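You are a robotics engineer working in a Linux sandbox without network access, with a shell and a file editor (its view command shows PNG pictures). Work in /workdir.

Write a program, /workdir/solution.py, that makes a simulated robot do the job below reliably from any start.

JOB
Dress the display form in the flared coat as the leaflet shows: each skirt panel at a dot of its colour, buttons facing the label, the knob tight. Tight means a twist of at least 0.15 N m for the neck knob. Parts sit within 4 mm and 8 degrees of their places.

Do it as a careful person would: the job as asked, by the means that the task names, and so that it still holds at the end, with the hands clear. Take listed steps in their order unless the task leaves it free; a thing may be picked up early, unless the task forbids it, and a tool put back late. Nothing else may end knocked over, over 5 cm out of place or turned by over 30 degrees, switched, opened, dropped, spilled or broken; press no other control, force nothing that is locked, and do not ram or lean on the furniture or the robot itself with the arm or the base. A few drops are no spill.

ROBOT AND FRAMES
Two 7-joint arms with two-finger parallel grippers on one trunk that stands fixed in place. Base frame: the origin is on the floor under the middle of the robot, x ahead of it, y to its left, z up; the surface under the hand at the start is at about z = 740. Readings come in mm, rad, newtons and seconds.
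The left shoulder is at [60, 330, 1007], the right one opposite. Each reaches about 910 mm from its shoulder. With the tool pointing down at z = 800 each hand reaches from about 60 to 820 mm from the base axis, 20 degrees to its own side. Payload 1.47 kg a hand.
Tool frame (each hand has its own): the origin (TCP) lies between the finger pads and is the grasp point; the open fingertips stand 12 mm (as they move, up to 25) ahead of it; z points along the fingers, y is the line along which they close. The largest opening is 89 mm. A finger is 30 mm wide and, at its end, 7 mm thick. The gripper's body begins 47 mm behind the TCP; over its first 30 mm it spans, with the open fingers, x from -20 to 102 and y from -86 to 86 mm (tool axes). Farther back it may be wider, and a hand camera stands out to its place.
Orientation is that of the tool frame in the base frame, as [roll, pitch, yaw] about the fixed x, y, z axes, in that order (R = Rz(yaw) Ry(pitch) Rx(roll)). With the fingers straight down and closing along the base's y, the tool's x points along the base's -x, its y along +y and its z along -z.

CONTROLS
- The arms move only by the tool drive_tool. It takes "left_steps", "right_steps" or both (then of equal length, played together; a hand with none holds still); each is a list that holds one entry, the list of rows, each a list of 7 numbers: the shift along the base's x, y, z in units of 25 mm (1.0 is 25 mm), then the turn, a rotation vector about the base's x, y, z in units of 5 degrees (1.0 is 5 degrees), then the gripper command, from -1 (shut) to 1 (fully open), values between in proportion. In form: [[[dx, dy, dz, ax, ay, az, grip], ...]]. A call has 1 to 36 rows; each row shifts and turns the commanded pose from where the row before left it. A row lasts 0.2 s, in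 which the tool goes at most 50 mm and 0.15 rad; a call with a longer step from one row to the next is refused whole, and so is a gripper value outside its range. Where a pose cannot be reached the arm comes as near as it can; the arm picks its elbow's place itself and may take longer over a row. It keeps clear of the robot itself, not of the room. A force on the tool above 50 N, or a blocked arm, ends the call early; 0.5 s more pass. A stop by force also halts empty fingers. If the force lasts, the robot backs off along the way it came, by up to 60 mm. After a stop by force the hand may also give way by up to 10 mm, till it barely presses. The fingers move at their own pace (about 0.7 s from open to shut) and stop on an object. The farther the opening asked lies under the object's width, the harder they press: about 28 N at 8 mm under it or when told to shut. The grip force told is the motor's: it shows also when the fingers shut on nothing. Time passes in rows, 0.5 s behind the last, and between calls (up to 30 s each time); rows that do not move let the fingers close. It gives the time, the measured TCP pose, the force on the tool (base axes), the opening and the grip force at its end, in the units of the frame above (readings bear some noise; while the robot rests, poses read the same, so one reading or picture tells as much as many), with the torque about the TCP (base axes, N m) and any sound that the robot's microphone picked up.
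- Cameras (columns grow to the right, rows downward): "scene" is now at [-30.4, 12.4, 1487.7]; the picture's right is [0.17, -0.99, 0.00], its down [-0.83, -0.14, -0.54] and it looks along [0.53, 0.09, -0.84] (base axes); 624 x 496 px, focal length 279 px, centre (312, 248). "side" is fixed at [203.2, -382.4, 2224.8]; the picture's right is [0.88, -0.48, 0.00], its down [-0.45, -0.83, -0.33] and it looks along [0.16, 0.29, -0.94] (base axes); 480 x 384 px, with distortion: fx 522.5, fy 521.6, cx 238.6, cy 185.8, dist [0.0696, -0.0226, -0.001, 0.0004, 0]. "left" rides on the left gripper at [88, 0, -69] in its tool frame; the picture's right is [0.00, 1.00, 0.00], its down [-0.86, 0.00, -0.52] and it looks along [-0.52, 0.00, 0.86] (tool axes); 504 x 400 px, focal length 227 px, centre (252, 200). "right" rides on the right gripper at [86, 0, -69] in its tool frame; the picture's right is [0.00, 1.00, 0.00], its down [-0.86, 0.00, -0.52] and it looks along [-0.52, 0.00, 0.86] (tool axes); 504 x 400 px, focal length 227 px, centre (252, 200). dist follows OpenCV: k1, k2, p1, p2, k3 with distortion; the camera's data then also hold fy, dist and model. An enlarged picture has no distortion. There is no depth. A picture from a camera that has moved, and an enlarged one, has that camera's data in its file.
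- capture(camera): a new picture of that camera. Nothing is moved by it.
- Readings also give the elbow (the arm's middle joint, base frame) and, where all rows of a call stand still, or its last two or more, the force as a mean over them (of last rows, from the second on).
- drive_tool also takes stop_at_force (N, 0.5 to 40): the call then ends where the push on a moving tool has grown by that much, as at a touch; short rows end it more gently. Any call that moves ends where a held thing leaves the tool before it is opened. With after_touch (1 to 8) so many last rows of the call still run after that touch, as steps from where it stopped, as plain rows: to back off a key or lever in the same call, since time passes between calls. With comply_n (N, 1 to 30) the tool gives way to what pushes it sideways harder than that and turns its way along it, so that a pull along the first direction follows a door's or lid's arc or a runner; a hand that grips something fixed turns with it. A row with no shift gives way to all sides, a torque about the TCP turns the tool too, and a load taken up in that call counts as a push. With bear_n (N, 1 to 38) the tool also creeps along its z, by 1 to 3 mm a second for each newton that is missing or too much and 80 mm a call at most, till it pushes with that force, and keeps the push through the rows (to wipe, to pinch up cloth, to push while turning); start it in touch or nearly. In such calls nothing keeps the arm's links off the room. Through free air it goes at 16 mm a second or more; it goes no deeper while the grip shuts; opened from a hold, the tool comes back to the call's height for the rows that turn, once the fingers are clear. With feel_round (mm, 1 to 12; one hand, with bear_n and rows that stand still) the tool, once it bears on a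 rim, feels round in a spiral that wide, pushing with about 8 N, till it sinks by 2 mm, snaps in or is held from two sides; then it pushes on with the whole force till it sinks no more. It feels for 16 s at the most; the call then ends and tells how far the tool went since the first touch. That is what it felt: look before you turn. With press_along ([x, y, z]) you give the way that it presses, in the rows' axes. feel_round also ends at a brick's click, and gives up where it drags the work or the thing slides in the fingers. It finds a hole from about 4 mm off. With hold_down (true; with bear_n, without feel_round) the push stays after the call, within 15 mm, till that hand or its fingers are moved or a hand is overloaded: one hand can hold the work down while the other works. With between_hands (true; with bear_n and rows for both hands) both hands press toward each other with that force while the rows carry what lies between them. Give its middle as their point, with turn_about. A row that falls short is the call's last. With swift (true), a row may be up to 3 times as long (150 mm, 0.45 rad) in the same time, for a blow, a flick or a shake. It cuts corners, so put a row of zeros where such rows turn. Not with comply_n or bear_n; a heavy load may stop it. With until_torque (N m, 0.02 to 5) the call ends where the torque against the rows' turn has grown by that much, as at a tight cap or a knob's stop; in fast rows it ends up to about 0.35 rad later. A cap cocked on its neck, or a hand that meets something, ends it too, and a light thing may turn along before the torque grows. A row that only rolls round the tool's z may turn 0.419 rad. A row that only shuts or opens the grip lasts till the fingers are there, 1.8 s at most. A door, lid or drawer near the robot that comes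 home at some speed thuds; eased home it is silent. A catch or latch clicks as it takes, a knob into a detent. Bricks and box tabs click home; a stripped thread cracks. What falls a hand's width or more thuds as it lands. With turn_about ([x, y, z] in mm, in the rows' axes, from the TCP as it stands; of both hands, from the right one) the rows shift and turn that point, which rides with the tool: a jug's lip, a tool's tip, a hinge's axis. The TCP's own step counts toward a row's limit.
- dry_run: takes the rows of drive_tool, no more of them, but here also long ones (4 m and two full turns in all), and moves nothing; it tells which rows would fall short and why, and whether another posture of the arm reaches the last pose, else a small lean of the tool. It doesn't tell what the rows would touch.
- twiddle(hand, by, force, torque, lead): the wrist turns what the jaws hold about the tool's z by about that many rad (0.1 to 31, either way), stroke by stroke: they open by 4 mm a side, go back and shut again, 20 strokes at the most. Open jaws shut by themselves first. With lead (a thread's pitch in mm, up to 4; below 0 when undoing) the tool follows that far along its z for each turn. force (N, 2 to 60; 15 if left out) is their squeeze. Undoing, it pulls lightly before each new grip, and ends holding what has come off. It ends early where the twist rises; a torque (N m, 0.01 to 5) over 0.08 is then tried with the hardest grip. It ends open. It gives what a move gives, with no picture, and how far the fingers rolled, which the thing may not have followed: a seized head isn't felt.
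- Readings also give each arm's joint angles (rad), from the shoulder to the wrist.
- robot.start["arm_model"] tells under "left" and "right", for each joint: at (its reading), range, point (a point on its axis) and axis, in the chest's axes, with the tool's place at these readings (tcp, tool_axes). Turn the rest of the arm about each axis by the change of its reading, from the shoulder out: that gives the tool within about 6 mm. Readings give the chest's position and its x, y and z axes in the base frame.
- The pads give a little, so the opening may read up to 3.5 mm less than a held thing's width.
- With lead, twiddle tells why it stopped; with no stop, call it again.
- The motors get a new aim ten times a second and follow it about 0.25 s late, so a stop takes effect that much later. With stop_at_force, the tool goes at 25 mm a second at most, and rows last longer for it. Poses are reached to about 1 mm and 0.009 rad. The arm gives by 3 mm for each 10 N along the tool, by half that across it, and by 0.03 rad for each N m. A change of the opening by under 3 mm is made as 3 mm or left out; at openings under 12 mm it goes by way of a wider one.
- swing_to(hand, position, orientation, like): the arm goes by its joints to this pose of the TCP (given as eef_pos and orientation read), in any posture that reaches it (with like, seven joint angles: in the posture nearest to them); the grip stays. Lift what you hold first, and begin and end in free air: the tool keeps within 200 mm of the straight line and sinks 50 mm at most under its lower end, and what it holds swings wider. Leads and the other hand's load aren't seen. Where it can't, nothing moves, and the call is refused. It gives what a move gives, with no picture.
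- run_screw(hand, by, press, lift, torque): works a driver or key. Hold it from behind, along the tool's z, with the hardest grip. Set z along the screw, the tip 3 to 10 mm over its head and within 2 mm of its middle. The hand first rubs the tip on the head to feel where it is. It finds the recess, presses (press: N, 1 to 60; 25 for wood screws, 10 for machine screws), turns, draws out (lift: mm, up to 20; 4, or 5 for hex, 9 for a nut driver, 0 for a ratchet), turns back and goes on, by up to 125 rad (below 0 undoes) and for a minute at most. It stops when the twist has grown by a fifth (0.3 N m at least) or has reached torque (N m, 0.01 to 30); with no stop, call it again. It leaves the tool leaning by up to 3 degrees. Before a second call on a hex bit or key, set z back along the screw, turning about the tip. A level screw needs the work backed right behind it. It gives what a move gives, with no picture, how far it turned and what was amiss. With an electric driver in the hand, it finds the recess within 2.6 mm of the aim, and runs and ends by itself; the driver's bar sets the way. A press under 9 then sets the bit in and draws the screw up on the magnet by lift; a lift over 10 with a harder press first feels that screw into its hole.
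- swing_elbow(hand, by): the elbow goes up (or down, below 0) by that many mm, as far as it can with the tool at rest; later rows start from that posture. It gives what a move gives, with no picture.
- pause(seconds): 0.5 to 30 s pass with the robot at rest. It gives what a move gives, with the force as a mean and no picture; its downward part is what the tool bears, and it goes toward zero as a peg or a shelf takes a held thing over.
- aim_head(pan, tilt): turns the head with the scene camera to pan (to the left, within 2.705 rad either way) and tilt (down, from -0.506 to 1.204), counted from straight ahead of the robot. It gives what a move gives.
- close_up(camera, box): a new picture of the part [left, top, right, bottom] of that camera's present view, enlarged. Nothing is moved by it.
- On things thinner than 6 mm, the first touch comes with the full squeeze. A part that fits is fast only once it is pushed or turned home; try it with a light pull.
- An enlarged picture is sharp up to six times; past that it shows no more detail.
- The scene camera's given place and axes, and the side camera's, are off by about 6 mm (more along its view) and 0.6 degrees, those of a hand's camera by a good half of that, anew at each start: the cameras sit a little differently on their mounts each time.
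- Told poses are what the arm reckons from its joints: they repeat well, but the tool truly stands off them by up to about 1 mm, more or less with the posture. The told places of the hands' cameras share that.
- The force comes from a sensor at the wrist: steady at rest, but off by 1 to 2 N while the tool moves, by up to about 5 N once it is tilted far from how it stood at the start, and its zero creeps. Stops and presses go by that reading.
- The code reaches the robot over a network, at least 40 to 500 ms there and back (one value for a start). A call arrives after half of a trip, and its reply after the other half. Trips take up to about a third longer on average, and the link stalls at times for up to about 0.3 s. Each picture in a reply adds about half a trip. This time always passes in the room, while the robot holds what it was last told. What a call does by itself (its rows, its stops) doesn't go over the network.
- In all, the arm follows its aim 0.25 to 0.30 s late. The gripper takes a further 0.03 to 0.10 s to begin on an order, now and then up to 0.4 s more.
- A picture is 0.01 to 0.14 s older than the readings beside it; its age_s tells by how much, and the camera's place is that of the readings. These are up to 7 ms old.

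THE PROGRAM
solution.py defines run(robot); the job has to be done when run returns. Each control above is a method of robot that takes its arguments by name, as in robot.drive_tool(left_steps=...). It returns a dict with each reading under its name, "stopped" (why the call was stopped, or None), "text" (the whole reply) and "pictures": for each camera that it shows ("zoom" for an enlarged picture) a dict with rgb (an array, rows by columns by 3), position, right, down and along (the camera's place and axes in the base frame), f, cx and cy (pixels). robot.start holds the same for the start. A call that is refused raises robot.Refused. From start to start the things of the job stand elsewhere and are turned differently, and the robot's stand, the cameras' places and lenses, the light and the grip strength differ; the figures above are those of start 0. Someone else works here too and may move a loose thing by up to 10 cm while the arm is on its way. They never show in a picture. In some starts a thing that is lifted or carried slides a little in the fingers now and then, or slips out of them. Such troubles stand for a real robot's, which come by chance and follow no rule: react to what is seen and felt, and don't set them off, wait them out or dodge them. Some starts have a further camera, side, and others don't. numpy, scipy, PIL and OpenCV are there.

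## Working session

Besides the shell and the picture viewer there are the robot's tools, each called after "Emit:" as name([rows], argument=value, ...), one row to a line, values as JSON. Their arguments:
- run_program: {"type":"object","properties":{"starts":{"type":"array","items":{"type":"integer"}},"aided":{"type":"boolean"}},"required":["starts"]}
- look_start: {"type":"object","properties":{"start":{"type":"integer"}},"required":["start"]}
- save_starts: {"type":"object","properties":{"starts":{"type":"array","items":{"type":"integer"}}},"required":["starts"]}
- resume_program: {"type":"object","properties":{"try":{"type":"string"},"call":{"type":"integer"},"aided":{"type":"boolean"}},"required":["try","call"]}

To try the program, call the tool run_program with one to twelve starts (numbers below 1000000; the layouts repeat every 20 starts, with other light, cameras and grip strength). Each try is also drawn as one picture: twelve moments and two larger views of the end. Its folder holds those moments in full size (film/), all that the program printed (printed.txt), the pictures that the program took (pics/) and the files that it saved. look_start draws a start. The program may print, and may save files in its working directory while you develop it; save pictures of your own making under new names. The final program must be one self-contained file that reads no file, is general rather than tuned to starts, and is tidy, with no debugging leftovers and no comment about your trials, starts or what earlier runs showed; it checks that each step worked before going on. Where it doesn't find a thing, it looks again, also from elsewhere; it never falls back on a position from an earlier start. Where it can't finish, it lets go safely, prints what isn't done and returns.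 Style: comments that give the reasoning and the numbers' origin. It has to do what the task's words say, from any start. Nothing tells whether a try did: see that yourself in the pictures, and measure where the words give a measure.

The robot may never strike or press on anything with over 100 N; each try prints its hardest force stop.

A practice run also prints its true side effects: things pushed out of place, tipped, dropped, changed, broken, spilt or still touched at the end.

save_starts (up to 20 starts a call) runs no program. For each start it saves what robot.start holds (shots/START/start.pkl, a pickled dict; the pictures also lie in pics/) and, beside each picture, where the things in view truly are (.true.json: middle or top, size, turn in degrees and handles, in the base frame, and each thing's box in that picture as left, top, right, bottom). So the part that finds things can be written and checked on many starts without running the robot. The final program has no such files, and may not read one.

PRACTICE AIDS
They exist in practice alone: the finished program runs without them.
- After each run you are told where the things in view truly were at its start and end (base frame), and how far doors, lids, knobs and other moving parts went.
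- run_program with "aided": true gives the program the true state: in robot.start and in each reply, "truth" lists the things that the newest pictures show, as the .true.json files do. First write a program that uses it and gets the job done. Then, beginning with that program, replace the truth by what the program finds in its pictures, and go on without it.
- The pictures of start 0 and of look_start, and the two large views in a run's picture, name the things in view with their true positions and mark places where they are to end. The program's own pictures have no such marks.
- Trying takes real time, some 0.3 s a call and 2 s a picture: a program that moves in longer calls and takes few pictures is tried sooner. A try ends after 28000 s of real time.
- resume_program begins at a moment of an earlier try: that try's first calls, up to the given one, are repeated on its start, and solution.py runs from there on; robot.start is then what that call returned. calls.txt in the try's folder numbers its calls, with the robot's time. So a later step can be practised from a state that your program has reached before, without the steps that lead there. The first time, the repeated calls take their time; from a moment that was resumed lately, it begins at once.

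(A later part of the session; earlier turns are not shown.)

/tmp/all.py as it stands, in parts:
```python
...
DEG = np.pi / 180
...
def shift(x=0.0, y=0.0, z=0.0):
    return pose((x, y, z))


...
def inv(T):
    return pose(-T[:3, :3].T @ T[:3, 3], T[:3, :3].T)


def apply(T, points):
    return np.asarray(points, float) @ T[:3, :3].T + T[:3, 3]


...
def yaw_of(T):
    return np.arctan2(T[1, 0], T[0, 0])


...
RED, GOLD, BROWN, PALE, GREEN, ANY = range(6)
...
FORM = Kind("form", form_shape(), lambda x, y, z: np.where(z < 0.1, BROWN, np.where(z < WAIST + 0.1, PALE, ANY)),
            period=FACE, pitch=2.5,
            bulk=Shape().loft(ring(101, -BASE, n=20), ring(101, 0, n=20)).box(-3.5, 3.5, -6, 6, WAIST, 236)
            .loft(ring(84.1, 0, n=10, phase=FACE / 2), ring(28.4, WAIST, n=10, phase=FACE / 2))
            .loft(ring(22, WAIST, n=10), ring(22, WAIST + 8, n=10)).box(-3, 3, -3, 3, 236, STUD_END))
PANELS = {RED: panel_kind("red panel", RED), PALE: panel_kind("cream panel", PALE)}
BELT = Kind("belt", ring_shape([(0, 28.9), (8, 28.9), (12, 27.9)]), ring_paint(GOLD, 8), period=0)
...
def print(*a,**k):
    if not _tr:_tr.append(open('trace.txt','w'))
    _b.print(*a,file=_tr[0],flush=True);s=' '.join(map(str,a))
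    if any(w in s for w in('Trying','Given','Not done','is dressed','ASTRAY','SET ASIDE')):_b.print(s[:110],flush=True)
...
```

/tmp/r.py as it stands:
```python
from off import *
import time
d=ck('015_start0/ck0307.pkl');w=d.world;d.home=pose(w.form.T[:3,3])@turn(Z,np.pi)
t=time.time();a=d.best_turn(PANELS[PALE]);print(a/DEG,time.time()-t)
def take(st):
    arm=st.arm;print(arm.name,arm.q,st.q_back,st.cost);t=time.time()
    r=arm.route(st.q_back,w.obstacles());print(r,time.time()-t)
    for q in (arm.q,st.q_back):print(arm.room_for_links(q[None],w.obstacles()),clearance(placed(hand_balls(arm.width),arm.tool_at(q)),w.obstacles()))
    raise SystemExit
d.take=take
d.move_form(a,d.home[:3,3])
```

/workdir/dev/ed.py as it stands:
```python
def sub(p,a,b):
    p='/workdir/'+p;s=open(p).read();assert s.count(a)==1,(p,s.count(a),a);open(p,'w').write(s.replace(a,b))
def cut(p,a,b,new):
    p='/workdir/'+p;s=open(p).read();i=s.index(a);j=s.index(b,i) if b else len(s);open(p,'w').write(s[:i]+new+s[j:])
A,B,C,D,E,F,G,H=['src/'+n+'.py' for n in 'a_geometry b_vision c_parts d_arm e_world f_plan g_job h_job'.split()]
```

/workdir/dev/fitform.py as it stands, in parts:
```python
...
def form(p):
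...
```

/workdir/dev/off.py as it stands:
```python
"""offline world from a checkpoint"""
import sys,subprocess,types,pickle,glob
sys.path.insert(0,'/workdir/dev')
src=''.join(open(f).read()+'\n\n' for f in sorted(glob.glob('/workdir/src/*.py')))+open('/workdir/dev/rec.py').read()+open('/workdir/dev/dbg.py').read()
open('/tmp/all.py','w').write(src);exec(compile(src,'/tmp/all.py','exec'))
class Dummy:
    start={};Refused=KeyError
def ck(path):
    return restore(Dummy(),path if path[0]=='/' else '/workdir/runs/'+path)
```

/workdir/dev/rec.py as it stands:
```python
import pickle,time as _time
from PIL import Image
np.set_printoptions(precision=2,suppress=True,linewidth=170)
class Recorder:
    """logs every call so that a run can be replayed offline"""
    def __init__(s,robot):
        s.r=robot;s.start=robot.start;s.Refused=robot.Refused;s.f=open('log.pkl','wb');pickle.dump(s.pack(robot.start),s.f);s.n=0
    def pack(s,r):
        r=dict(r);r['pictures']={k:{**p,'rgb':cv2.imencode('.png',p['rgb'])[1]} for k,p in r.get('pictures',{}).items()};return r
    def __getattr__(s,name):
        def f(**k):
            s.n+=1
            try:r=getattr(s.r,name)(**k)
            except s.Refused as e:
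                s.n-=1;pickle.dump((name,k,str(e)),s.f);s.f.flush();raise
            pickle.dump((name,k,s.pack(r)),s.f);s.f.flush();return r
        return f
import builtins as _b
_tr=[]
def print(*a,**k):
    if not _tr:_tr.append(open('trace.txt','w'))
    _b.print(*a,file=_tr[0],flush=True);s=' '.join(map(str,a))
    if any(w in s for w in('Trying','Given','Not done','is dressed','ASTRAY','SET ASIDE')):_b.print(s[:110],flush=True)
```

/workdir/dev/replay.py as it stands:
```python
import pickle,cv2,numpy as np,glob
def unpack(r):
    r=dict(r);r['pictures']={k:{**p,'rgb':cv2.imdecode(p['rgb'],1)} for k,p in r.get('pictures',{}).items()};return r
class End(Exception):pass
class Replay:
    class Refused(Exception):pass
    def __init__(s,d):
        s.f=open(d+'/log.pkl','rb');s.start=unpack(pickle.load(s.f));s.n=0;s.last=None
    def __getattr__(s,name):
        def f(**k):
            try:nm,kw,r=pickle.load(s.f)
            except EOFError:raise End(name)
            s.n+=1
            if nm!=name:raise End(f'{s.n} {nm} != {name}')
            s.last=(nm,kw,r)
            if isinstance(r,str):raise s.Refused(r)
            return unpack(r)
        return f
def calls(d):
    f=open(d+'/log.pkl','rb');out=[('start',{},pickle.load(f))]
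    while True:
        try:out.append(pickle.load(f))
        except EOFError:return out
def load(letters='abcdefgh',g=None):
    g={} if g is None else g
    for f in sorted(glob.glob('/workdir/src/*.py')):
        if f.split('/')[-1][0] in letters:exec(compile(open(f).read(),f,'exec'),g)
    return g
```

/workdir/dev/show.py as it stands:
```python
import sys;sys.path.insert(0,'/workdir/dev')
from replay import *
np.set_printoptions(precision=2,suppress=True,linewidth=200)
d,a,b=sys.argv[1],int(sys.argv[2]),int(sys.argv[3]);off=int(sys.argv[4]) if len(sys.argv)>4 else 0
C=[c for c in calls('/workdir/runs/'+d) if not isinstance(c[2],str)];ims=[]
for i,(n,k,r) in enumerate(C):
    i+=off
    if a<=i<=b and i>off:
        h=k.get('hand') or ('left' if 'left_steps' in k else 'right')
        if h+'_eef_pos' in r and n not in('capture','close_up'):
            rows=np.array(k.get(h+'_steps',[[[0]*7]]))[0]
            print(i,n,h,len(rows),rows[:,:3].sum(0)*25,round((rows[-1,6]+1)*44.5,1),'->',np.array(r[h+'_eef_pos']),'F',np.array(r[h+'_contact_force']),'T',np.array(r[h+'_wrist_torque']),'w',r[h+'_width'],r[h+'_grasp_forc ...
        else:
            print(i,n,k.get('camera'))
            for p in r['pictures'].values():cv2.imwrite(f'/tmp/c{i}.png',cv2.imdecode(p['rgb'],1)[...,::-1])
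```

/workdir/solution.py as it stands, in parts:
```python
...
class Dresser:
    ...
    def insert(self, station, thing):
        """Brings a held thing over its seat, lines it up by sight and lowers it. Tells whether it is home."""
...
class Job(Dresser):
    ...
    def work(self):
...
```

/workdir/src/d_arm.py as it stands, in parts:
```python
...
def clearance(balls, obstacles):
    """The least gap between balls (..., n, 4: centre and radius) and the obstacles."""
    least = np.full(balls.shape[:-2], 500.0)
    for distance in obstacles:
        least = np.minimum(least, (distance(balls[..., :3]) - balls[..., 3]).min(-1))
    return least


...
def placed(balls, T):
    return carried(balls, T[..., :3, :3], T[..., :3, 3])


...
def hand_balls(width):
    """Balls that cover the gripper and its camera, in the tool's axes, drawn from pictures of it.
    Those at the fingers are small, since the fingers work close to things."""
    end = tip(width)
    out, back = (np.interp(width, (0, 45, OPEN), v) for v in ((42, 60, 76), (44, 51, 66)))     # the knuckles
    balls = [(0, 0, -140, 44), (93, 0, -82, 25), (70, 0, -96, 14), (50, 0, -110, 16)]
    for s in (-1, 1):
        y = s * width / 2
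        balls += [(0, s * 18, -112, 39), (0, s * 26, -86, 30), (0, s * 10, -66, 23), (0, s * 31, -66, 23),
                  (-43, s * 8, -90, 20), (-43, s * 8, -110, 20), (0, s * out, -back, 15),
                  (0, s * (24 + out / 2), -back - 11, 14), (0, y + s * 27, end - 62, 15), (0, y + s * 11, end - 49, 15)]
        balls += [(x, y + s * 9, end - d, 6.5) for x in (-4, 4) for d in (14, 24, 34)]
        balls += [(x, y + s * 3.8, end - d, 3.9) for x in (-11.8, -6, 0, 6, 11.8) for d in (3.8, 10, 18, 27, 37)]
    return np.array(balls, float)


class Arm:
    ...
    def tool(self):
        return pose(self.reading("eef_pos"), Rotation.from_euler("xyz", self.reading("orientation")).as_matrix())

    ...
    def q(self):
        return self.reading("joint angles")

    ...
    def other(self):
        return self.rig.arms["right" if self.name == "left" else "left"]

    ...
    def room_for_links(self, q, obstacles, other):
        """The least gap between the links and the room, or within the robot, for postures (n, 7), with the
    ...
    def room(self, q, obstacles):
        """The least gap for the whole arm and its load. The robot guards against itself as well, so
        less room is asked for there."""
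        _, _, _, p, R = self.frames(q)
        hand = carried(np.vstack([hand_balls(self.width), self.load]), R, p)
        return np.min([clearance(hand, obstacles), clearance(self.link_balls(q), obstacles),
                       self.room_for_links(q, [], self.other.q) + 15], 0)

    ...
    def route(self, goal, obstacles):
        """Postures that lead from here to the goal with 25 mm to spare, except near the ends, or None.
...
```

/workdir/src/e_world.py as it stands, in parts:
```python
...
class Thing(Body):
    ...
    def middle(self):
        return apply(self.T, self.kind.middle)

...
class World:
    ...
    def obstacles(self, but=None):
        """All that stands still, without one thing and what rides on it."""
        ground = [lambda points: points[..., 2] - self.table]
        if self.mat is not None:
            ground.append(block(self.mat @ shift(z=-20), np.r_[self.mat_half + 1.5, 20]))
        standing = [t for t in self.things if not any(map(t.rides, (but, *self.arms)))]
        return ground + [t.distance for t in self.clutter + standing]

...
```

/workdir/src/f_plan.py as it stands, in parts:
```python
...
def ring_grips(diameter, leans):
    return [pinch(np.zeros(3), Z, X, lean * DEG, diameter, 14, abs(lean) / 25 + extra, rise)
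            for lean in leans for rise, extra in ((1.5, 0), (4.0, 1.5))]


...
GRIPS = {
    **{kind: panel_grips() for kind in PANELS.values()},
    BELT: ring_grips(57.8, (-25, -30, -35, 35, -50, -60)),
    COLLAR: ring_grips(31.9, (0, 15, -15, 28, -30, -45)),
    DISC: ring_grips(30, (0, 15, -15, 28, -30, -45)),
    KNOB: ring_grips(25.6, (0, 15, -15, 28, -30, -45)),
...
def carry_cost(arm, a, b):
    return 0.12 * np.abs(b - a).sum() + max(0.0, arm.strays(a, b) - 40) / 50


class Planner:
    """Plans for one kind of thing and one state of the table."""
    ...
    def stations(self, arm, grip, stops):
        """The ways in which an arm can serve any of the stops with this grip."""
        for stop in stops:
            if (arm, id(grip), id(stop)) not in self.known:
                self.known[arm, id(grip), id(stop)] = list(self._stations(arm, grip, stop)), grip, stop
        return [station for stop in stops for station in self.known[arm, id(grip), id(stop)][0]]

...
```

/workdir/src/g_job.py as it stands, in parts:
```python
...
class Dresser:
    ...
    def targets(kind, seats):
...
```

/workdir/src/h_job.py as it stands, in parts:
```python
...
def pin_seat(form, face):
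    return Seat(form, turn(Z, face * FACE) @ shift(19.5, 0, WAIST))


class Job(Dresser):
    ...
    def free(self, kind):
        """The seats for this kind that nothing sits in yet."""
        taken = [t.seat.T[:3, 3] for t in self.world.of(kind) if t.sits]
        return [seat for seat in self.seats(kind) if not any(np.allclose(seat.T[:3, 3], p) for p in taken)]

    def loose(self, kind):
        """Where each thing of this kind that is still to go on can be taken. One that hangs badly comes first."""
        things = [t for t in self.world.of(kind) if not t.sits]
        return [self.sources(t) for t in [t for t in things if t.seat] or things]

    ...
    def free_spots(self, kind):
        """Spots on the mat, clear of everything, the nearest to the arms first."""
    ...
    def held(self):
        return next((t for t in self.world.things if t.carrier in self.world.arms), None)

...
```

```bash
cd /workdir && ls runs/018_start0 | head -60; grep -n -i -A22 "take belt" runs/018_start0/printed.txt | head -60
```

```text
calls.txt
ck0045.pkl
ck0049.pkl
ck0086.pkl
ck0117.pkl
film
film.png
log.pkl
o0049_refit.jpg
o0055_refit.jpg
o0061_refit.jpg
o0065_refit.jpg
o0065_sight.jpg
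o0068_sight.jpg
o0071_refit.jpg
o0071_sight.jpg
o0074_refit.jpg
o0074_sight.jpg
o0077_refit.jpg
o0077_sight.jpg
o0082_sight.jpg
o0086_inspect.jpg
o0095_refit.jpg
o0105_sight.jpg
o0108_sight.jpg
o0113_sight.jpg
o0117_inspect.jpg
o0124_refit.jpg
pics
printed.txt
solution.py
3:[49 110s] take belt right False cost 0.0 grip [10] w 72.0 F [ 1.  -0.6  1.4]
4-[49 110s] checkpoint belt 126
5-[55 119s] refit belt 0.71 2 moved [ 0.4  0.2 -0.3 -0.2 -0.3 -1.4]
6:[59 128s] take belt right True cost 0.0 grip [10] w 57.6 F [-1.5  0.1 -0.4]
7-[61 128s] refit belt 0.69 2 moved [ 0.2  0.1 -0.9  0.3 -0.7  1.3]
8-   carried: strays(direct) 67 dq 6.3
9-[65 136s] refit belt 0.58 2 moved [ 0.6  0.  -0.3 -0.1 -7.2  0.4]
10-[65 136s]   sight [ -0.1  -0.5 154.6  -0.3  -7.4   0.8] F [ 0.9 -0.6  1.9] w 57.6
11-[68 139s] refit belt 0.92 2 moved [-0.6  0.1  0.7  1.6  7.8  0.1]
12-[68 139s]   sight [  0.2  -0.4 132.5   1.7   7.7   0.1] F [ 0.8 -1.1  1.4] w 57.6
13-[71 142s] refit belt 0.6 2 moved [ 0.4 -0.  -0.7  0.2 -4.5  0. ]
14-[71 142s]   sight [ -0.8   0.2 130.7   0.4  -2.3   0.3] F [ 0.5 -0.7  1.6] w 57.6
15-[74 145s] refit belt 0.53 2 moved [-0.4 -0.1  0.4 -0.6  2.5 -0.3]
16-[74 145s]   sight [ -0.6   0.1 132.3  -0.3   1.5  -0.4] F [ 1.1 -0.5  1.5] w 57.6
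17-[77 148s] refit belt 0.6 2 moved [ 0.4 -0.1 -0.6 -1.8 -5.7  0.1]
18-[77 148s]   sight [ -0.4   0.9 131.5  -0.2  -2.9   0.4] F [ 0.8 -0.8  1.4] w 57.6
19-[81]    stopped: stopped in row 7 (right hand): the force on the tool changed by as much as was asked; the commanded pose now lies on the row's line, as far along as the tool got [ 1.  -0.1  2.6]
20-[82 166s] refit belt 0.91 1 moved [-0.4  0.   0.1 -0.6  3.7 -0.4]
21-[82 166s]   sight [-0.3  0.   1.9 -0.6  3.8 -0.4] F [ 1.  -0.1  2.6] w 57.6
22-[86 168s] refit belt 0.87 2 moved [-0.   0.3 -1.5  0.4 -4.2 -0.1]
23-[86 168s] INSPECT belt True [-0.1  0.2  0.1 -0.2 -0.6 -0.5] form [510.1 110.5 765.2] 180.0
24-[86 168s] checkpoint belt 199
25-[95 186s] refit bodice 0.92 2 moved [ 0.   0.4  0.3  0.2 -0.   0.3]
26-[99 194s] take bodice left True cost 0.0 grip [0] w 22.0 F [ 0.1 -0.4 -0.5]
27-[101 194s] refit bodice 0.93 2 moved [-0.1  0.6 -0.4  0.3 -0.   0.2]
28-   carried: strays(direct) 27 dq 7.9
```

View /workdir/runs/024_start57/o0441_sight.jpg

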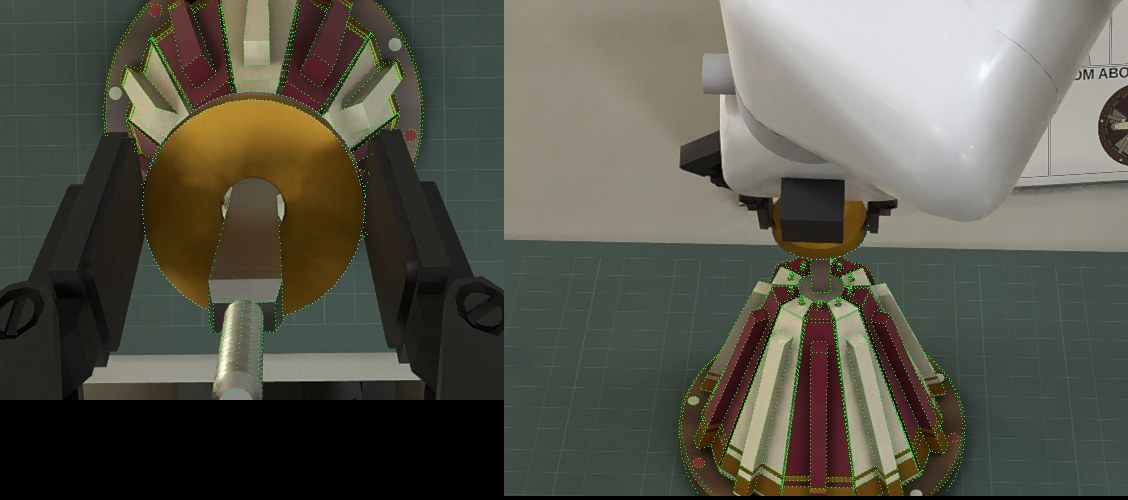

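View /workdir/runs/018_start0/o0082_sight.jpg

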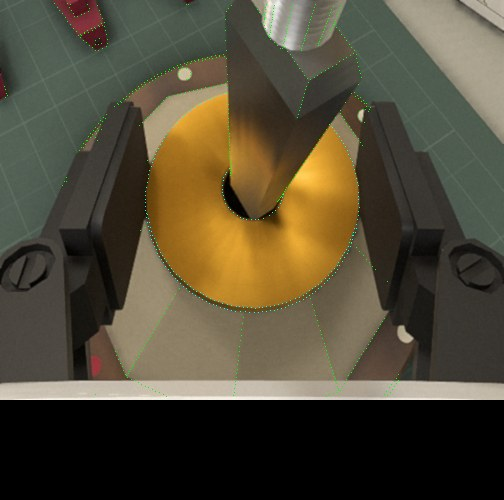

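```bash
cd /workdir/dev && python show.py 024_start57 436 446 && cat > /tmp/q.py <<'E'
exec(open('/workdir/dev/off.py').read());print=_b.print
for i,g in enumerate(GRIPS[BELT]):
    T=inv(g.T)
    print(i,g.cost,[apply(T,(0,0,h)).round(0) for h in (0,128-48,128)], clearance(placed(hand_balls(57.8),shift(z=127)@g.T),[FORM.bulk.distance]).round(1))
E
python /tmp/q.py
```

```text
436 close_up right
437 close_up scene
438 drive_tool right 31 [  0.18   0.07 -34.8 ] 48.8 -> [ 618.4   28.3 1014.6] F [ 1.  -0.2  1. ] T [0.02 0.2  0.  ] w 58.0 24.1 
439 drive_tool right 23 [ -0.01   0.06 -89.  ] 48.8 -> [618.1  28.  966.2] F [ 0.8 -0.6  1.6] T [0.07 0.19 0.01] w 58.0 23.9 stopped in row 14 (right hand): the force on the tool changed by as much as was asked; the commanded pose now lies on the row's line, as far along as the tool got
440 close_up right
441 close_up scene
442 drive_tool right 20 [  0.     0.   -47.22] 48.8 -> [618.2  28.3 966.3] F [-0.3 -1.1  1. ] T [0.11 0.12 0.04] w 58.0 24.3 stopped in row 5 (right hand): the force on the tool changed by as much as was asked; the commanded pose now lies on the row's line, as far along as the tool got
443 close_up right
444 close_up scene
445 drive_tool right 17 [ 0.   0.  83.9] 48.8 -> [ 617.8   28.1 1050.3] F [ 0.9 -0.6  0.9] T [0.09 0.17 0.04] w 58.0 23.6 
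446 close_up right
0 1.0 [array([-12.,   0.,  24.]), array([ 22.,   0., -48.]), array([ 42.,   0., -92.])] 1.0
1 2.5 [array([-13.,   0.,  27.]), array([ 21.,   0., -46.]), array([ 41.,   0., -89.])] 1.0
2 1.2 [array([-13.,   0.,  24.]), array([ 27.,   0., -45.]), array([ 51.,   0., -87.])] 4.5
3 2.7 [array([-14.,   0.,  26.]), array([ 26.,   0., -43.]), array([ 50.,   0., -85.])] 7.0
4 1.4 [array([-14.,   0.,  24.]), array([ 32.,   0., -42.]), array([ 59.,   0., -81.])] 4.3
5 2.9 [array([-16.,   0.,  26.]), array([ 30.,   0., -40.]), array([ 58.,   0., -79.])] 6.6
6 1.4 [array([14.,  0., 24.]), array([-32.,   0., -42.]), array([-59.,   0., -81.])] -4.6
7 2.9 [array([16.,  0., 26.]), array([-30.,   0., -40.]), array([-58.,   0., -79.])] -4.6
8 2.0 [array([-17.,   0.,  21.]), array([ 44.,   0., -30.]), array([ 81.,   0., -61.])] -2.1
9 3.5 [array([-19.,   0.,  23.]), array([ 43.,   0., -28.]), array([ 79.,   0., -59.])] 0.3
10 2.4 [array([-18.,   0.,  19.]), array([ 51.,   0., -21.]), array([ 93.,   0., -45.])] 4.3
11 3.9 [array([-20.,   0.,  21.]), array([ 49.,   0., -19.]), array([ 91.,   0., -43.])] 6.8
```

```bash
cd /workdir && for s in 41 45; do grep -A12 "take belt.*True" runs/024_start$s/trace.txt | head -16; done
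```

```text
[417 762s] take belt left True cost 0.0 grip [2] w 58.1 F [-1.3 -0.3  2.4]
[418 762s] refit belt 0.93 1 moved [ 0.5 -0.1  0.2 -0.2 -0.  -1.3]
   carried: strays(direct) 3 dq 2.5
[422 767s] refit belt 0.95 2 moved [ 0.1  0.1 -0.1  0.1  0.   0.1]
[422 767s]   sight [ -0.5  -1.8 155.7   0.2   0.1   0.3] F [ 0.8 -0.3  2. ] w 58.1
[425 771s] refit belt 0.97 2 moved [ 0.1  0.  -0.1 -0.1 -0.  -0.2]
[425 771s]   sight [ -0.6   0.5 132.1   0.3   0.1  -0.4] F [0.5 0.2 2. ] w 58.1
[427]    stopped: stopped in row 15 (left hand): the force on the tool changed by as much as was asked; the commanded pose now lies on the row's line, as far along as the tool got [ 0.2 -0.2  2.7]
[429 783s] refit belt 0.96 2 moved [ 0.1 -0.   0.  -0.  -0.1  0.1]
[429 783s]   sight [ 0.3 -0.1 47.7 -0.1 -0.1 -0.3] F [ 0.2 -0.2  2.7] w 58.1
[430]    stopped: stopped in row 5 (left hand): the force on the tool changed by as much as was asked; the commanded pose now lies on the row's line, as far along as the tool got [ 0.5 -0.3  2.1]
[432 786s] refit belt 0.95 2 moved [ 0.   0.  -0.1  0.   0.   0. ]
[432 786s]   sight [ 0.8 -0.6 47.8 -0.5 -0.5 -0.5] F [ 0.5 -0.3  2.1] w 58.1
[412 809s] take belt right True cost 0.0 grip [2] w 58.1 F [-0.6 -0.2 -0.2]
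[414 809s] refit belt 0.98 2 moved [ 0.7 -0.3  0.2 -0.7  2.4 -3.4]
   carried: strays(direct) 0 dq 2.3
[418 816s] refit belt 0.94 2 moved [ 0.1 -0.   0.1 -0.5 -0.8 -0.3]
[418 816s]   sight [  0.1  -1.2 153.9  -0.5  -0.8  -0.2] F [-0.6 -0.1 -0.1] w 58.1
[421 819s] refit belt 0.95 2 moved [-0.   0.   0.  -0.1  0.1  0. ]
[421 819s]   sight [ -0.3   0.  131.4  -0.2   0.3  -0.2] F [-0.2 -0.3 -0.1] w 58.1
[423]    stopped: stopped in row 15 (right hand): the force on the tool changed by as much as was asked; the commanded pose now lies on the row's line, as far along as the tool got [-1.1 -0.7  0.5]
[425 832s] refit belt 0.88 2 moved [-0.   0.   0.   0.2 -0.1 -0.1]
[425 832s]   sight [-0.1  0.7 46.4 -0.1 -0.5 -0.4] F [-1.1 -0.7  0.5] w 58.1
[426]    stopped: stopped in row 4 (right hand): the force on the tool changed by as much as was asked; the commanded pose now lies on the row's line, as far along as the tool got [-0.7 -0.8 -0.3]
[428 836s] refit belt 0.9 2 moved [-0.1  0.  -0.  -0.1  0.   0.1]
[428 836s]   sight [ 0.1  0.2 45.8 -0.4 -0.7 -0.4] F [-0.7 -0.8 -0.3] w 58.1
```

```bash
cd /workdir && cat > /tmp/e.py <<'E'
exec(open('/workdir/dev/ed.py').read())
sub(D,"balls = [(0, 0, -140, 44), (93, 0, -82, 25), (70, 0, -96, 14), (50, 0, -110, 16)]",
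"balls = [(0, 0, -140, 44), (93, 0, -82, 25), (70, 0, -96, 14), (50, 0, -110, 16), (24, 0, -60, 15), (45, 0, -68, 18)]")
sub(F,"    BELT: ring_grips(57.8, (-25, -30, -35, 35, -50, -60)),","    BELT: ring_grips(57.8, (-62, -66, 0, -30)),      # only the first two let the post pass the hand")
E
python /tmp/e.py; for s in 43 48 49 54 40; do echo == $s; grep -v -E "refit|sight|carried|stopped" runs/024_start$s/trace.txt | cut -c1-230 | tail -22; ls runs/024_start$s/*.pkl | tail -2; done
```

```text
== 43
[45 141s] take red panel left True cost 0.0 grip [0] w 9.9 F [-0.1  0.7  0.1]
[61 157s] INSPECT red panel True [-0.3  0.4 -0.4  0.1  0.1  0.1] form [611.2  59.9 765.1] 180.0
[61 157s] checkpoint  374
[69 172s] take red panel left True cost 0.0 grip [0] w 9.9 F [-0.3  0.9 -0.2]
[82 198s] INSPECT red panel True [ 0.1 -0.2 -0.7 -0.1  0.2  0.1] form [611.6  59.9 765. ] 179.9
[82 198s] checkpoint  436
[92 216s] take red panel left True cost 0.0 grip [9] w 9.9 F [-0.8 -0.6 -1.2]
[110 243s] INSPECT red panel True [-0.2  0.4 -0.9 -0.2 -0.1 -0.1] form [610.1  60.6 764.1] -179.9
[110 243s] checkpoint  504
[121 271s] take form left True cost 0.0 grip [0] w 6.7 F [ -0.2   0.8 -13.3]
[126 276s] FORM turned 144 [608.9  60.7 764.2] -36.4
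[138 298s] take red panel left True cost 0.0 grip [0] w 9.9 F [-0.1  1.1 -0.5]
[154 314s] INSPECT red panel True [ 0.2 -0.1 -0.4 -0.   0.3 -0.1] form [610.4  60.3 765.3] -36.4
[154 314s] checkpoint  590
Trying again: there is no way to bring the red panel.
Trying again: there is no way to bring the red panel.
Trying again: there is no way to bring the red panel.
Trying again: there is no way to bring the red panel.
Trying again: there is no way to bring the red panel.
Trying again: there is no way to bring the red panel.
Given up: there is no way to bring the red panel.
Not done: 1 x red panel, 5 x cream panel, 1 x belt, 1 x bodice, 2 x sleeve, 1 x collar, 1 x neck disc, 1 x knob.
runs/024_start43/ck0154.pkl
runs/024_start43/log.pkl
== 48
survey [('form', 460.0, -40.0, 885.0), ('belt', 348.0, -474.0, 755.0), ('colla', 465.0, -397.0, 755.0), ('neck ', 498.0, -468.0, 753.0), ('knob', 613.0, -406.0, 763.0), ('sleev', 520.0, 323.0, 808.0), ('bodic', 607.0, 300.0, 799.0
[36 87s] FORM turned 0 [460.2 -40.5 765.1] 180.0
[46 147s] take red panel left True cost 0.0 grip [7] w 9.9 F [0.3 0.3 0.1]
Trying again: there is no clear way for the left arm.
Trying again: there is no clear way for the left arm.
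Given up: there is no room to put down the red panel.
Given up: there is no room to put down the red panel.
Not done: 5 x red panel, 5 x cream panel, 1 x belt, 1 x bodice, 2 x sleeve, 1 x collar, 1 x neck disc, 1 x knob.
runs/024_start48/log.pkl
== 49
[292 574s] take cream panel right True cost 0.4 grip [0] w 10.0 F [ 0.  -0.3  0.1]
[305 596s] INSPECT cream panel True [ 0.2  0.1  0.2  0.1  0.  -0.1] form [609.   58.8 765.2] 179.9
[305 596s] checkpoint  873
[319 624s] take cream panel left True cost 0.3 grip [0] w 10.0 F [ 0.9  0.2 -0.5]
Trying again: there is no place to lay down the cream panel.
Trying again: there is no place to lay down the cream panel.
[328 644s] SET ASIDE cream panel
[328 644s] ASTRAY cream panel [ 497. -167.  760.] None
[328 644s] checkpoint  915
[335 656s] FOUND cream panel [ 496. -166.  766.] up [-0.93  0.09 -0.36]
[335 656s] checkpoint  924
[348 690s] take form left True cost 0.0 grip [5] w 6.8 F [  0.5   0.2 -14.1]
[353 696s] FORM turned -144 [607.5  58.6 765.4] 36.0
[363 716s] take cream panel right True cost 0.0 grip [0] w 10.0 F [-0.1 -0.6  0.4]
[379 734s] INSPECT cream panel True [0.3 0.6 0.3 0.  0.  0.1] form [608.6  59.  765.4] 35.9
[379 734s] checkpoint  1014
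Trying again: there is no way to bring the cream panel.
Trying again: there is no way to bring the cream panel.
Trying again: there is no way to bring the cream panel.
Trying again: there is no way to bring the cream panel.
Given up: there is no way to bring the cream panel.
Not done: 1 x cream panel, 1 x belt, 1 x bodice, 2 x sleeve, 1 x collar, 1 x neck disc, 1 x knob.
runs/024_start49/ck0379.pkl
runs/024_start49/log.pkl
== 54
survey [('form', 559.0, 10.0, 885.0), ('belt', 457.0, -369.0, 755.0), ('colla', 379.0, -370.0, 755.0), ('neck ', 650.0, -414.0, 754.0), ('knob', 707.0, -362.0, 763.0), ('sleev', 618.0, 373.0, 809.0), ('bodic', 705.0, 440.0, 799.0)
[39 98s] FORM turned 0 [559.4   9.6 765.4] 180.0
[50 164s] take red panel left True cost 0.0 grip [0] w 10.1 F [-0.3 -0.1  0.1]
[62 183s] INSPECT red panel True [-0.1 -0.2 -0.9  0.1  0.2 -0.1] form [559.6   9.  764.6] -180.0
[62 183s] checkpoint  412
[70 202s] take red panel left True cost 0.0 grip [0] w 10.1 F [0.  0.2 0.5]
[87 223s] INSPECT red panel True [-0.1  0.6 -0.5  0.3 -0.1 -0.5] form [559.    8.6 764.8] -179.9
[87 223s] checkpoint  475
[101 252s] take red panel right True cost 3.0 grip [1] w 10.1 F [ 0.  -0.4 -0.4]
[119 277s] INSPECT red panel True [-0.2  0.2 -0.7 -0.1 -0.   0.1] form [559.4  10.7 765.7] -180.0
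[119 277s] checkpoint  543
Trying again: there is no way to bring the red panel.
Trying again: there is no way to bring the red panel.
Trying again: there is no way to bring the red panel.
Trying again: there is no way to bring the red panel.
Trying again: there is no way to bring the red panel.
Trying again: there is no way to bring the red panel.
Given up: there is no way to bring the red panel.
Not done: 2 x red panel, 5 x cream panel, 1 x belt, 1 x bodice, 2 x sleeve, 1 x collar, 1 x neck disc, 1 x knob.
runs/024_start54/ck0119.pkl
runs/024_start54/log.pkl
== 40
Given up: not to be found: bodice.
Not done: 5 x red panel, 5 x cream panel, 1 x belt, 1 x bodice, 2 x sleeve, 1 x collar, 1 x neck disc, 1 x knob.
runs/024_start40/log.pkl
```

```bash
cd /workdir/dev && cat > /tmp/q.py <<'E'
exec(open('/workdir/dev/off.py').read());print=_b.print
import time
for run,kind in (('024_start43/ck0154.pkl',PANELS[RED]),('024_start54/ck0119.pkl',PANELS[RED]),('024_start49/ck0379.pkl',PANELS[PALE])):
    j=ck(run);w=j.world
    print(run,'form',w.form.T[:3,3].round(0),round(yaw_of(w.form.T)/DEG),'free faces',[round(yaw_of(w.form.T@s.T)/DEG) for s in j.free(kind)],'mat',w.mat[:3,3].round(0),w.mat_half)
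    P=Planner(w,kind)
    for src in j.loose(kind):
        t=src[0].thing;print(' panel',t.middle.round(0),'tab',t.T[:3,3].round(0))
        for arm in w.arms:
            print('   take',arm.name,{i:round(min(s.cost for s in ss),1) for i,g in enumerate(GRIPS[kind]) if (ss:=P.stations(arm,g,src))})
    for k in range(10):
        tg=j.targets(kind,[pin_seat(w.form,k)])
        things=w.things;w.things=[t for t in things if t.carrier is not w.form];P2=Planner(w,kind)
        print('  face',round(yaw_of(tg[0].T)/DEG),[{i:round(min(s.cost for s in ss),1) for i,g in enumerate(GRIPS[kind]) if (ss:=P2.stations(arm,g,tg))} for arm in w.arms])
        w.things=things
    print(' spots',np.array(j.free_spots(kind)).round(0).tolist())
    print(' others',[(t.kind.name[:5],*t.middle[:2].round(0).tolist()) for t in w.things if t.carrier is None])
E
python /tmp/q.py 2>&1 | sed 's/np.float64//g; s/(\([0-9.]*\))/\1/g'
```

```text
024_start43/ck0154.pkl form [610.  60. 765.] -36 free faces [180] mat [590.  40. 749.] [178.5 421. ]
 panel [717. 272. 759.] tab [725. 205. 769.]
   take left {}
   take right {}
  face -36 [{}, {}]
  face 0 [{}, {}]
  face 36 [{}, {}]
  face 72 [{0: 0.0, 1: 0.0, 2: 0.0, 7: 1.4, 8: 0.0, 9: 0.0, 10: 0.0}, {}]
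  face 108 [{0: 0.0, 1: 0.0, 2: 0.0, 4: 0.0, 5: 0.2, 7: 0.0, 8: 0.0, 9: 0.0, 11: 0.0}, {}]
  face 144 [{0: 0.0, 1: 0.0, 2: 0.0, 4: 0.3, 5: 0.0, 7: 0.0, 8: 0.0, 9: 0.0, 10: 0.0, 11: 0.0}, {0: 0.8, 1: 0.4, 2: 0.0, 4: 1.3, 5: 1.9, 7: 1.1, 8: 0.6, 9: 0.2, 10: 0.0, 11: 1.6}]
  face 180 [{0: 0.0, 1: 0.0, 2: 0.0, 4: 0.0, 5: 0.0, 7: 0.0, 8: 0.0, 9: 0.0, 11: 0.0, 12: 1.5}, {0: 0.0, 1: 0.0, 2: 0.0, 4: 0.0, 5: 0.0, 7: 0.0, 8: 0.0, 9: 0.0, 11: 0.0, 12: 1.6}]
  face -144 [{0: 0.0, 1: 0.0, 2: 0.0, 4: 0.0, 5: 1.6, 7: 0.0, 8: 0.0, 9: 0.0, 10: 0.0, 11: 0.2}, {0: 0.0, 1: 0.0, 2: 0.0, 4: 1.3, 5: 1.4, 7: 0.0, 8: 0.0, 9: 0.0, 10: 0.0, 11: 3.4}]
  face -108 [{2: 0.4, 9: 0.6, 10: 0.0}, {0: 0.0, 1: 0.0, 2: 0.0, 4: 0.0, 5: 0.9, 7: 0.0, 8: 0.0, 9: 0.0, 10: 0.0, 11: 0.0}]
  face -72 [{}, {0: 0.0, 1: 0.0, 2: 0.0, 4: 0.4, 5: 1.9, 7: 0.2, 8: 0.0, 9: 0.0, 11: 0.5}]
 spots [[499.0, 240.0, 749.0], [499.0, 374.0, 749.0], [590.0, 307.0, 749.0]]
 others [('form', 610.0, 60.0), ('cream', 589.0, -154.0), ('cream', 523.0, -153.0), ('cream', 457.0, -153.0), ('cream', 654.0, -153.0), ('cream', 721.0, -153.0), ('belt', 721.0, -362.0), ('colla', 459.0, -332.0), ('neck ', 481.0, -385.0), ('knob', 707.0, -299.0), ('sleev', 669.0, 424.0), ('red p', 717.0, 272.0), ('bodic', 536.0, 574.0), ('sleev', 669.0, 456.0), ('sleev', 669.0, 392.0)]
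024_start54/ck0119.pkl form [559.  11. 766.] -180 free faces [-36, 36] mat [539.  10. 749.] [177.25 438.5 ]
 panel [595. 216. 764.] tab [615. 152. 760.]
   take left {}
   take right {}
 panel [666. 221. 759.] tab [677. 155. 767.]
   take left {}
   take right {}
  face -180 [{0: 0.0, 1: 0.0, 2: 0.0, 4: 0.0, 5: 0.0, 7: 0.0, 8: 0.0, 9: 0.0, 10: 0.0, 11: 0.0, 12: 1.5}, {0: 0.0, 1: 0.0, 2: 0.0, 4: 0.0, 5: 0.0, 7: 0.0, 8: 0.0, 9: 0.0, 10: 0.0, 11: 0.0, 12: 1.5}]
  face -144 [{0: 0.0, 1: 0.0, 2: 0.0, 4: 0.4, 5: 2.1, 7: 0.1, 8: 0.0, 9: 0.0, 11: 0.7}, {0: 0.4, 1: 0.0, 2: 0.0, 4: 2.0, 5: 1.4, 7: 0.6, 8: 0.0, 9: 0.0, 11: 2.1}]
  face -108 [{2: 0.7, 9: 1.0, 10: 0.2}, {0: 0.0, 1: 0.0, 2: 0.0, 4: 0.0, 5: 0.9, 7: 0.0, 8: 0.0, 9: 0.0, 10: 0.0, 11: 0.0}]
  face -72 [{}, {0: 0.0, 1: 0.0, 2: 0.0, 4: 0.0, 5: 1.2, 7: 0.0, 8: 0.0, 9: 0.0, 10: 0.0, 11: 0.1}]
  face -36 [{}, {}]
  face 0 [{}, {}]
  face 36 [{}, {}]
  face 72 [{0: 0.0, 1: 0.0, 2: 0.0, 7: 1.4, 8: 0.0, 9: 0.0, 10: 0.0}, {}]
  face 108 [{0: 0.0, 1: 0.0, 2: 0.0, 4: 0.0, 5: 0.2, 7: 0.0, 8: 0.0, 9: 0.0, 10: 0.0, 11: 0.0}, {10: 0.6}]
  face 144 [{0: 1.0, 1: 0.0, 2: 0.0, 4: 1.9, 5: 0.7, 7: 1.0, 8: 0.0, 9: 0.0, 11: 1.5}, {0: 0.2, 1: 0.0, 2: 0.0, 4: 0.6, 5: 1.2, 7: 0.4, 8: 0.1, 9: 0.0, 11: 0.9}]
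 spots [[449.0, 221.0, 749.0], [449.0, 361.0, 749.0]]
 others [('form', 559.0, 11.0), ('cream', 472.0, -203.0), ('cream', 538.0, -203.0), ('cream', 406.0, -203.0), ('cream', 603.0, -203.0), ('cream', 670.0, -203.0), ('belt', 457.0, -369.0), ('colla', 379.0, -370.0), ('neck ', 650.0, -414.0), ('knob', 707.0, -362.0), ('sleev', 618.0, 373.0), ('red p', 595.0, 216.0), ('red p', 666.0, 221.0), ('bodic', 705.0, 440.0), ('sleev', 618.0, 405.0), ('sleev', 618.0, 341.0)]
024_start49/ck0379.pkl form [609.  59. 765.] 36 free faces [-144] mat [589.  59. 749.] [179.75 439.75]
 panel [ 496. -166.  766.] tab [497. -99. 774.]
   take left {}
   take right {}
  face 36 [{}, {}]
  face 72 [{0: 0.1, 1: 0.0, 2: 0.0, 7: 1.5, 8: 0.0, 9: 0.0}, {}]
  face 108 [{0: 0.0, 1: 0.0, 2: 0.0, 4: 0.0, 5: 0.2, 7: 0.0, 8: 0.0, 9: 0.0, 10: 0.0, 11: 0.0}, {}]
  face 144 [{0: 0.0, 1: 0.0, 2: 0.1, 4: 0.5, 5: 0.0, 7: 0.0, 8: 0.0, 9: 0.0, 10: 0.0, 11: 0.0}, {0: 0.8, 1: 0.4, 2: 0.0, 4: 1.3, 5: 1.9, 7: 1.0, 8: 0.5, 9: 0.2, 10: 0.0, 11: 1.6}]
  face 180 [{0: 0.0, 1: 0.0, 2: 0.0, 4: 0.0, 5: 0.0, 7: 0.0, 8: 0.0, 9: 0.0, 11: 0.0, 12: 1.5}, {0: 0.0, 1: 0.0, 2: 0.0, 4: 0.0, 5: 0.0, 7: 0.0, 8: 0.0, 9: 0.0, 11: 0.0, 12: 1.5}]
  face -144 [{0: 0.0, 1: 0.0, 2: 0.0, 4: 0.0, 5: 0.5, 7: 0.0, 8: 0.0, 9: 0.0, 10: 0.0, 11: 0.2}, {0: 0.0, 1: 0.0, 2: 0.0, 4: 1.0, 5: 0.2, 7: 0.0, 8: 0.0, 9: 0.0, 10: 0.0, 11: 3.3}]
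  face -108 [{2: 0.4, 9: 0.6}, {0: 0.0, 1: 0.0, 2: 0.0, 4: 0.0, 5: 1.0, 7: 0.0, 8: 0.0, 9: 0.0, 11: 0.0}]
  face -72 [{}, {0: 0.0, 1: 0.0, 2: 0.0, 4: 0.3, 5: 1.9, 7: 0.2, 8: 0.0, 9: 0.0, 10: 0.0, 11: 0.5}]
  face -36 [{}, {}]
  face 0 [{}, {}]
 spots [[496.0, 270.0, 749.0], [496.0, 411.0, 749.0], [635.0, -153.0, 749.0], [635.0, 270.0, 749.0]]
 others [('form', 609.0, 59.0), ('belt', 750.0, -387.0), ('colla', 506.0, -388.0), ('neck ', 526.0, -305.0), ('knob', 744.0, -282.0), ('sleev', 668.0, 424.0), ('bodic', 837.0, 368.0), ('sleev', 668.0, 392.0), ('sleev', 668.0, 456.0), ('cream', 496.0, -166.0)]
```

```bash
cd /workdir/dev && cat replay.py r.py; cat ../runs/024_start48/trace.txt | tail -12 | cut -c1-200; sed -n '/\[305 /,/SET ASIDE/p' ../runs/024_start49/trace.txt | cut -c1-200; tail -30 ../runs/024_start40/calls.txt | cut -c1-150
```

```text
import pickle,cv2,numpy as np,glob
def unpack(r):
    r=dict(r);r['pictures']={k:{**p,'rgb':cv2.imdecode(p['rgb'],1)} for k,p in r.get('pictures',{}).items()};return r
class End(Exception):pass
class Replay:
    class Refused(Exception):pass
    def __init__(s,d):
        s.f=open(d+'/log.pkl','rb');s.start=unpack(pickle.load(s.f));s.n=0;s.last=None
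    def __getattr__(s,name):
        def f(**k):
            try:nm,kw,r=pickle.load(s.f)
            except EOFError:raise End(name)
            s.n+=1
            if nm!=name:raise End(f'{s.n} {nm} != {name}')
            s.last=(nm,kw,r)
            if isinstance(r,str):raise s.Refused(r)
            return unpack(r)
        return f
def calls(d):
    f=open(d+'/log.pkl','rb');out=[('start',{},pickle.load(f))]
    while True:
        try:out.append(pickle.load(f))
        except EOFError:return out
def load(letters='abcdefgh',g=None):
    g={} if g is None else g
    for f in sorted(glob.glob('/workdir/src/*.py')):
        if f.split('/')[-1][0] in letters:exec(compile(open(f).read(),f,'exec'),g)
    return g
exec(open('/workdir/dev/sim.py').read().replace("'ef'","'efgh'"))
Job.__init__=lambda s:None
for n in map(int,sys.argv[1:]):
    w,F=world(n);d=Job();d.world=w;d.missed=[];print(n,F)
    for c in (RED,PALE):
        kind=PANELS[c];pl=Planner(w,kind);src=[d.sources(t) for t in w.of(kind)]
        for k in (7,8,9,0,1,2,3):
            tg=d.targets(kind,[Seat(w.form,turn(Z,k*FACE)@shift(19.5,0,125))]);row=[]
            for s in src[::2]:
                p=pl.transfer(s,tg,GRIPS[kind])
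                row.append('      --        ' if p is None else f'{p.take.arm.name[0]} {p.cost:4.1f}({p.leave.cost:3.1f},{carry_cost(p.take.arm,p.take.q_out,p.leave.q_out):3.1f})g{[i for i,g in enumerate(GRIPS[kind]) if g is p.take.grip][0]}')
            print('  ',kind.name[:3],(180+36*k)%360,*row,sep='  ')
survey [('form', 460.0, -40.0, 885.0), ('belt', 348.0, -474.0, 755.0), ('colla', 465.0, -397.0, 755.0), ('neck ', 498.0, -468.0, 753.0), ('knob', 613.0, -406.0, 763.0), ('sleev', 520.0, 323.0, 808.0),
[36 87s] FORM turned 0 [460.2 -40.5 765.1] 180.0
[42 138s] refit red panel 0.88 2 moved [-0.2  0.3 -0.3 -0.3  0.3  0.1]
[46 147s] take red panel left True cost 0.0 grip [7] w 9.9 F [0.3 0.3 0.1]
[48 147s] refit red panel 0.84 2 moved [ 0.2 -0.1 -0.8 -0.1 -0.1 -0.1]
Trying again: there is no clear way for the left arm.
[50 147s] refit red panel 0.83 2 moved [-0.1 -0.1 -0.1  0.2 -0.  -0.1]
Trying again: there is no clear way for the left arm.
Given up: there is no room to put down the red panel.
Given up: there is no room to put down the red panel.
Not done: 5 x red panel, 5 x cream panel, 1 x belt, 1 x bodice, 2 x sleeve, 1 x collar, 1 x neck disc, 1 x knob.
[305 596s] refit cream panel 1.0 1 moved [ 0.6  0.1 -1.6  0.2  2.5 -0.3]
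[305 596s] INSPECT cream panel True [ 0.2  0.1  0.2  0.1  0.  -0.1] form [609.   58.8 765.2] 179.9
[305 596s] checkpoint  873
[315 614s] refit cream panel 0.9 2 moved [-0.9  0.2 -0.3  0.3  0.7  0.4]
[319 624s] take cream panel left True cost 0.3 grip [0] w 10.0 F [ 0.9  0.2 -0.5]
[321 624s] refit cream panel 0.91 2 moved [ 2.4  0.4  1.3 -0.2  1.3 -0. ]
Trying again: there is no place to lay down the cream panel.
[323 624s] refit cream panel 0.9 2 moved [ 0.1 -0.   0.1  0.   0.1  0. ]
Trying again: there is no place to lay down the cream panel.
   carried: strays(direct) 0 dq 0.5
[326]    stopped: stopped in row 16 (left hand): the force on the tool changed by as much as was asked; the commanded pose now lies on the row's line, as far along as the tool got [0.6 0.  0.8]
[328 644s] SET ASIDE cream panel
57 171.4 s swing_to
58 173.0 s swing_to
59 176.2 s swing_to
60 178.4 s swing_to
61 178.4 s close_up
62 181.6 s swing_to
63 183.8 s swing_to
64 187.0 s swing_to
65 189.6 s swing_to
66 189.6 s close_up
67 193.6 s swing_to
68 195.8 s swing_to
69 199.4 s swing_to
70 199.5 s close_up
71 203.1 s swing_to
72 205.6 s swing_to
73 207.8 s swing_to
74 207.9 s close_up
75 213.5 s swing_to
76 215.7 s swing_to
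77 219.0 s swing_to
78 221.3 s swing_to
79 221.4 s close_up
80 225.4 s swing_to
81 227.7 s swing_to
82 230.1 s swing_to
83 232.4 s swing_to
84 232.5 s close_up
85 236.6 s swing_to
86 238.9 s swing_to
```

```bash
cd /workdir/dev && cat > upto.py <<'E'
"""upto.py RUN N: replays a run with its own program to call N and writes /tmp/RUN/ckNNNN.pkl"""
import sys,os;sys.path.insert(0,'/workdir/dev')
from replay import *
run,N=sys.argv[1],int(sys.argv[2]);d='/workdir/runs/'+run;os.makedirs('/tmp/'+run,exist_ok=True);os.chdir('/tmp/'+run)
g={};exec(compile(open(d+'/solution.py').read(),d+'/solution.py','exec'),g)
R=Replay(d);rec=g['Recorder'](R);job=g['Job'](rec)
call=g['Rig'].call
def c(self,name,**k):
    if rec.n>=N:raise End('upto')
    return call(self,name,**k)
g['Rig'].call=c
try:job.work()
except (End,g['Failed']) as e:print('ended',e,rec.n)
g['checkpoint'](job)
E
(python upto.py 024_start48 48 & python upto.py 024_start40 40; wait) 2>&1 | tail; ls /tmp/024_start4*
```

```text
ended upto 40
Trying again: there is no clear way for the left arm.
ended upto 48
/tmp/024_start40:
ck0040.pkl
log.pkl
trace.txt

/tmp/024_start48:
ck0048.pkl
log.pkl
o0042_refit.jpg
trace.txt
```

```bash
cd /workdir/dev && cat > /tmp/q.py <<'E'
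exec(open('/workdir/dev/off.py').read());print=_b.print
import time
j=ck('/tmp/024_start48/ck0048.pkl');w=j.world;t=j.held();arm=t.carrier;kind=t.kind
print('q',arm.q,'tool',arm.tool[:3,3],'other',arm.other.q)
P=Planner(w,kind);grip=GRIPS[kind][7]._replace(T=inv(t.T)@arm.tool)
tg=j.targets(kind,j.free(kind))
ob=w.obstacles()
print('room here',arm.room(arm.q[None],ob),arm.room_for_links(arm.q[None],[],arm.other.q))
for s in P.stations(arm,grip,tg):
    t0=time.time();r=arm.route(s.q_out,ob)
    print(round(yaw_of(s.stop.T)/DEG),round(s.cost,1),round(carry_cost(arm,arm.q,s.q_out),1),s.q_out,'room',arm.room(s.q_out[None],ob),r is not None and len(r),round(time.time()-t0,1))
print(j.free_spots(kind))
print(' others',[(t.kind.name[:5],*t.middle[:2].round(0).tolist()) for t in w.things if t.carrier is None],w.mat[:3,3],w.mat_half)
E
python /tmp/q.py
```

```text
q [-0.24  0.42  0.51  1.99 -0.17  0.77 -1.22] tool [572.3 191.2 825.4] other [-1.19 -0.2  -0.05  1.75 -0.01  1.6   0.01]
room here [21.51] [121.]
180 0.0 16.8 [-2.71 -0.3  -2.25  2.44 -1.68  1.26  2.56] room [31.59] False 24.0
180 0.0 1.4 [ 0.02  0.72  1.37  2.46 -1.89  1.67  2.48] room [31.59] False 25.5
108 0.0 1.1 [ 0.38  0.55 -0.3   2.53 -1.18 -1.24  0.14] room [31.59] 2 16.1
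108 0.0 0.7 [-0.42  0.58  0.48  2.58 -1.25 -0.87 -0.05] room [31.59] False 28.6
108 0.0 1.2 [-1.12  1.07  1.51  2.43  2.3  -0.04  2.71] room [31.59] False 24.6
[]
 others [('form', 460.0, -40.0), ('cream', 373.0, -254.0), ('cream', 439.0, -254.0), ('cream', 307.0, -253.0), ('cream', 570.0, -254.0), ('cream', 505.0, -254.0), ('belt', 348.0, -474.0), ('colla', 465.0, -397.0), ('neck ', 498.0, -468.0), ('knob', 613.0, -406.0), ('sleev', 520.0, 323.0), ('red p', 308.0, 173.0), ('red p', 375.0, 172.0), ('red p', 507.0, 172.0), ('red p', 441.0, 173.0), ('bodic', 607.0, 300.0), ('sleev', 520.0, 355.0), ('sleev', 520.0, 291.0)] [438.75 -40.   749.14] [177.25 438.5 ]
```

```bash
cd /workdir/dev && python show.py 024_start40 30 60 | cut -c1-100 | grep close; ls ../runs/024_start40/
```

```text
31 close_up right
34 close_up scene
35 close_up scene
36 close_up scene
38 close_up right
41 close_up left
44 close_up right
47 close_up left
51 close_up right
56 close_up left
calls.txt
film
film.png
log.pkl
pics
printed.txt
solution.py
trace.txt
```

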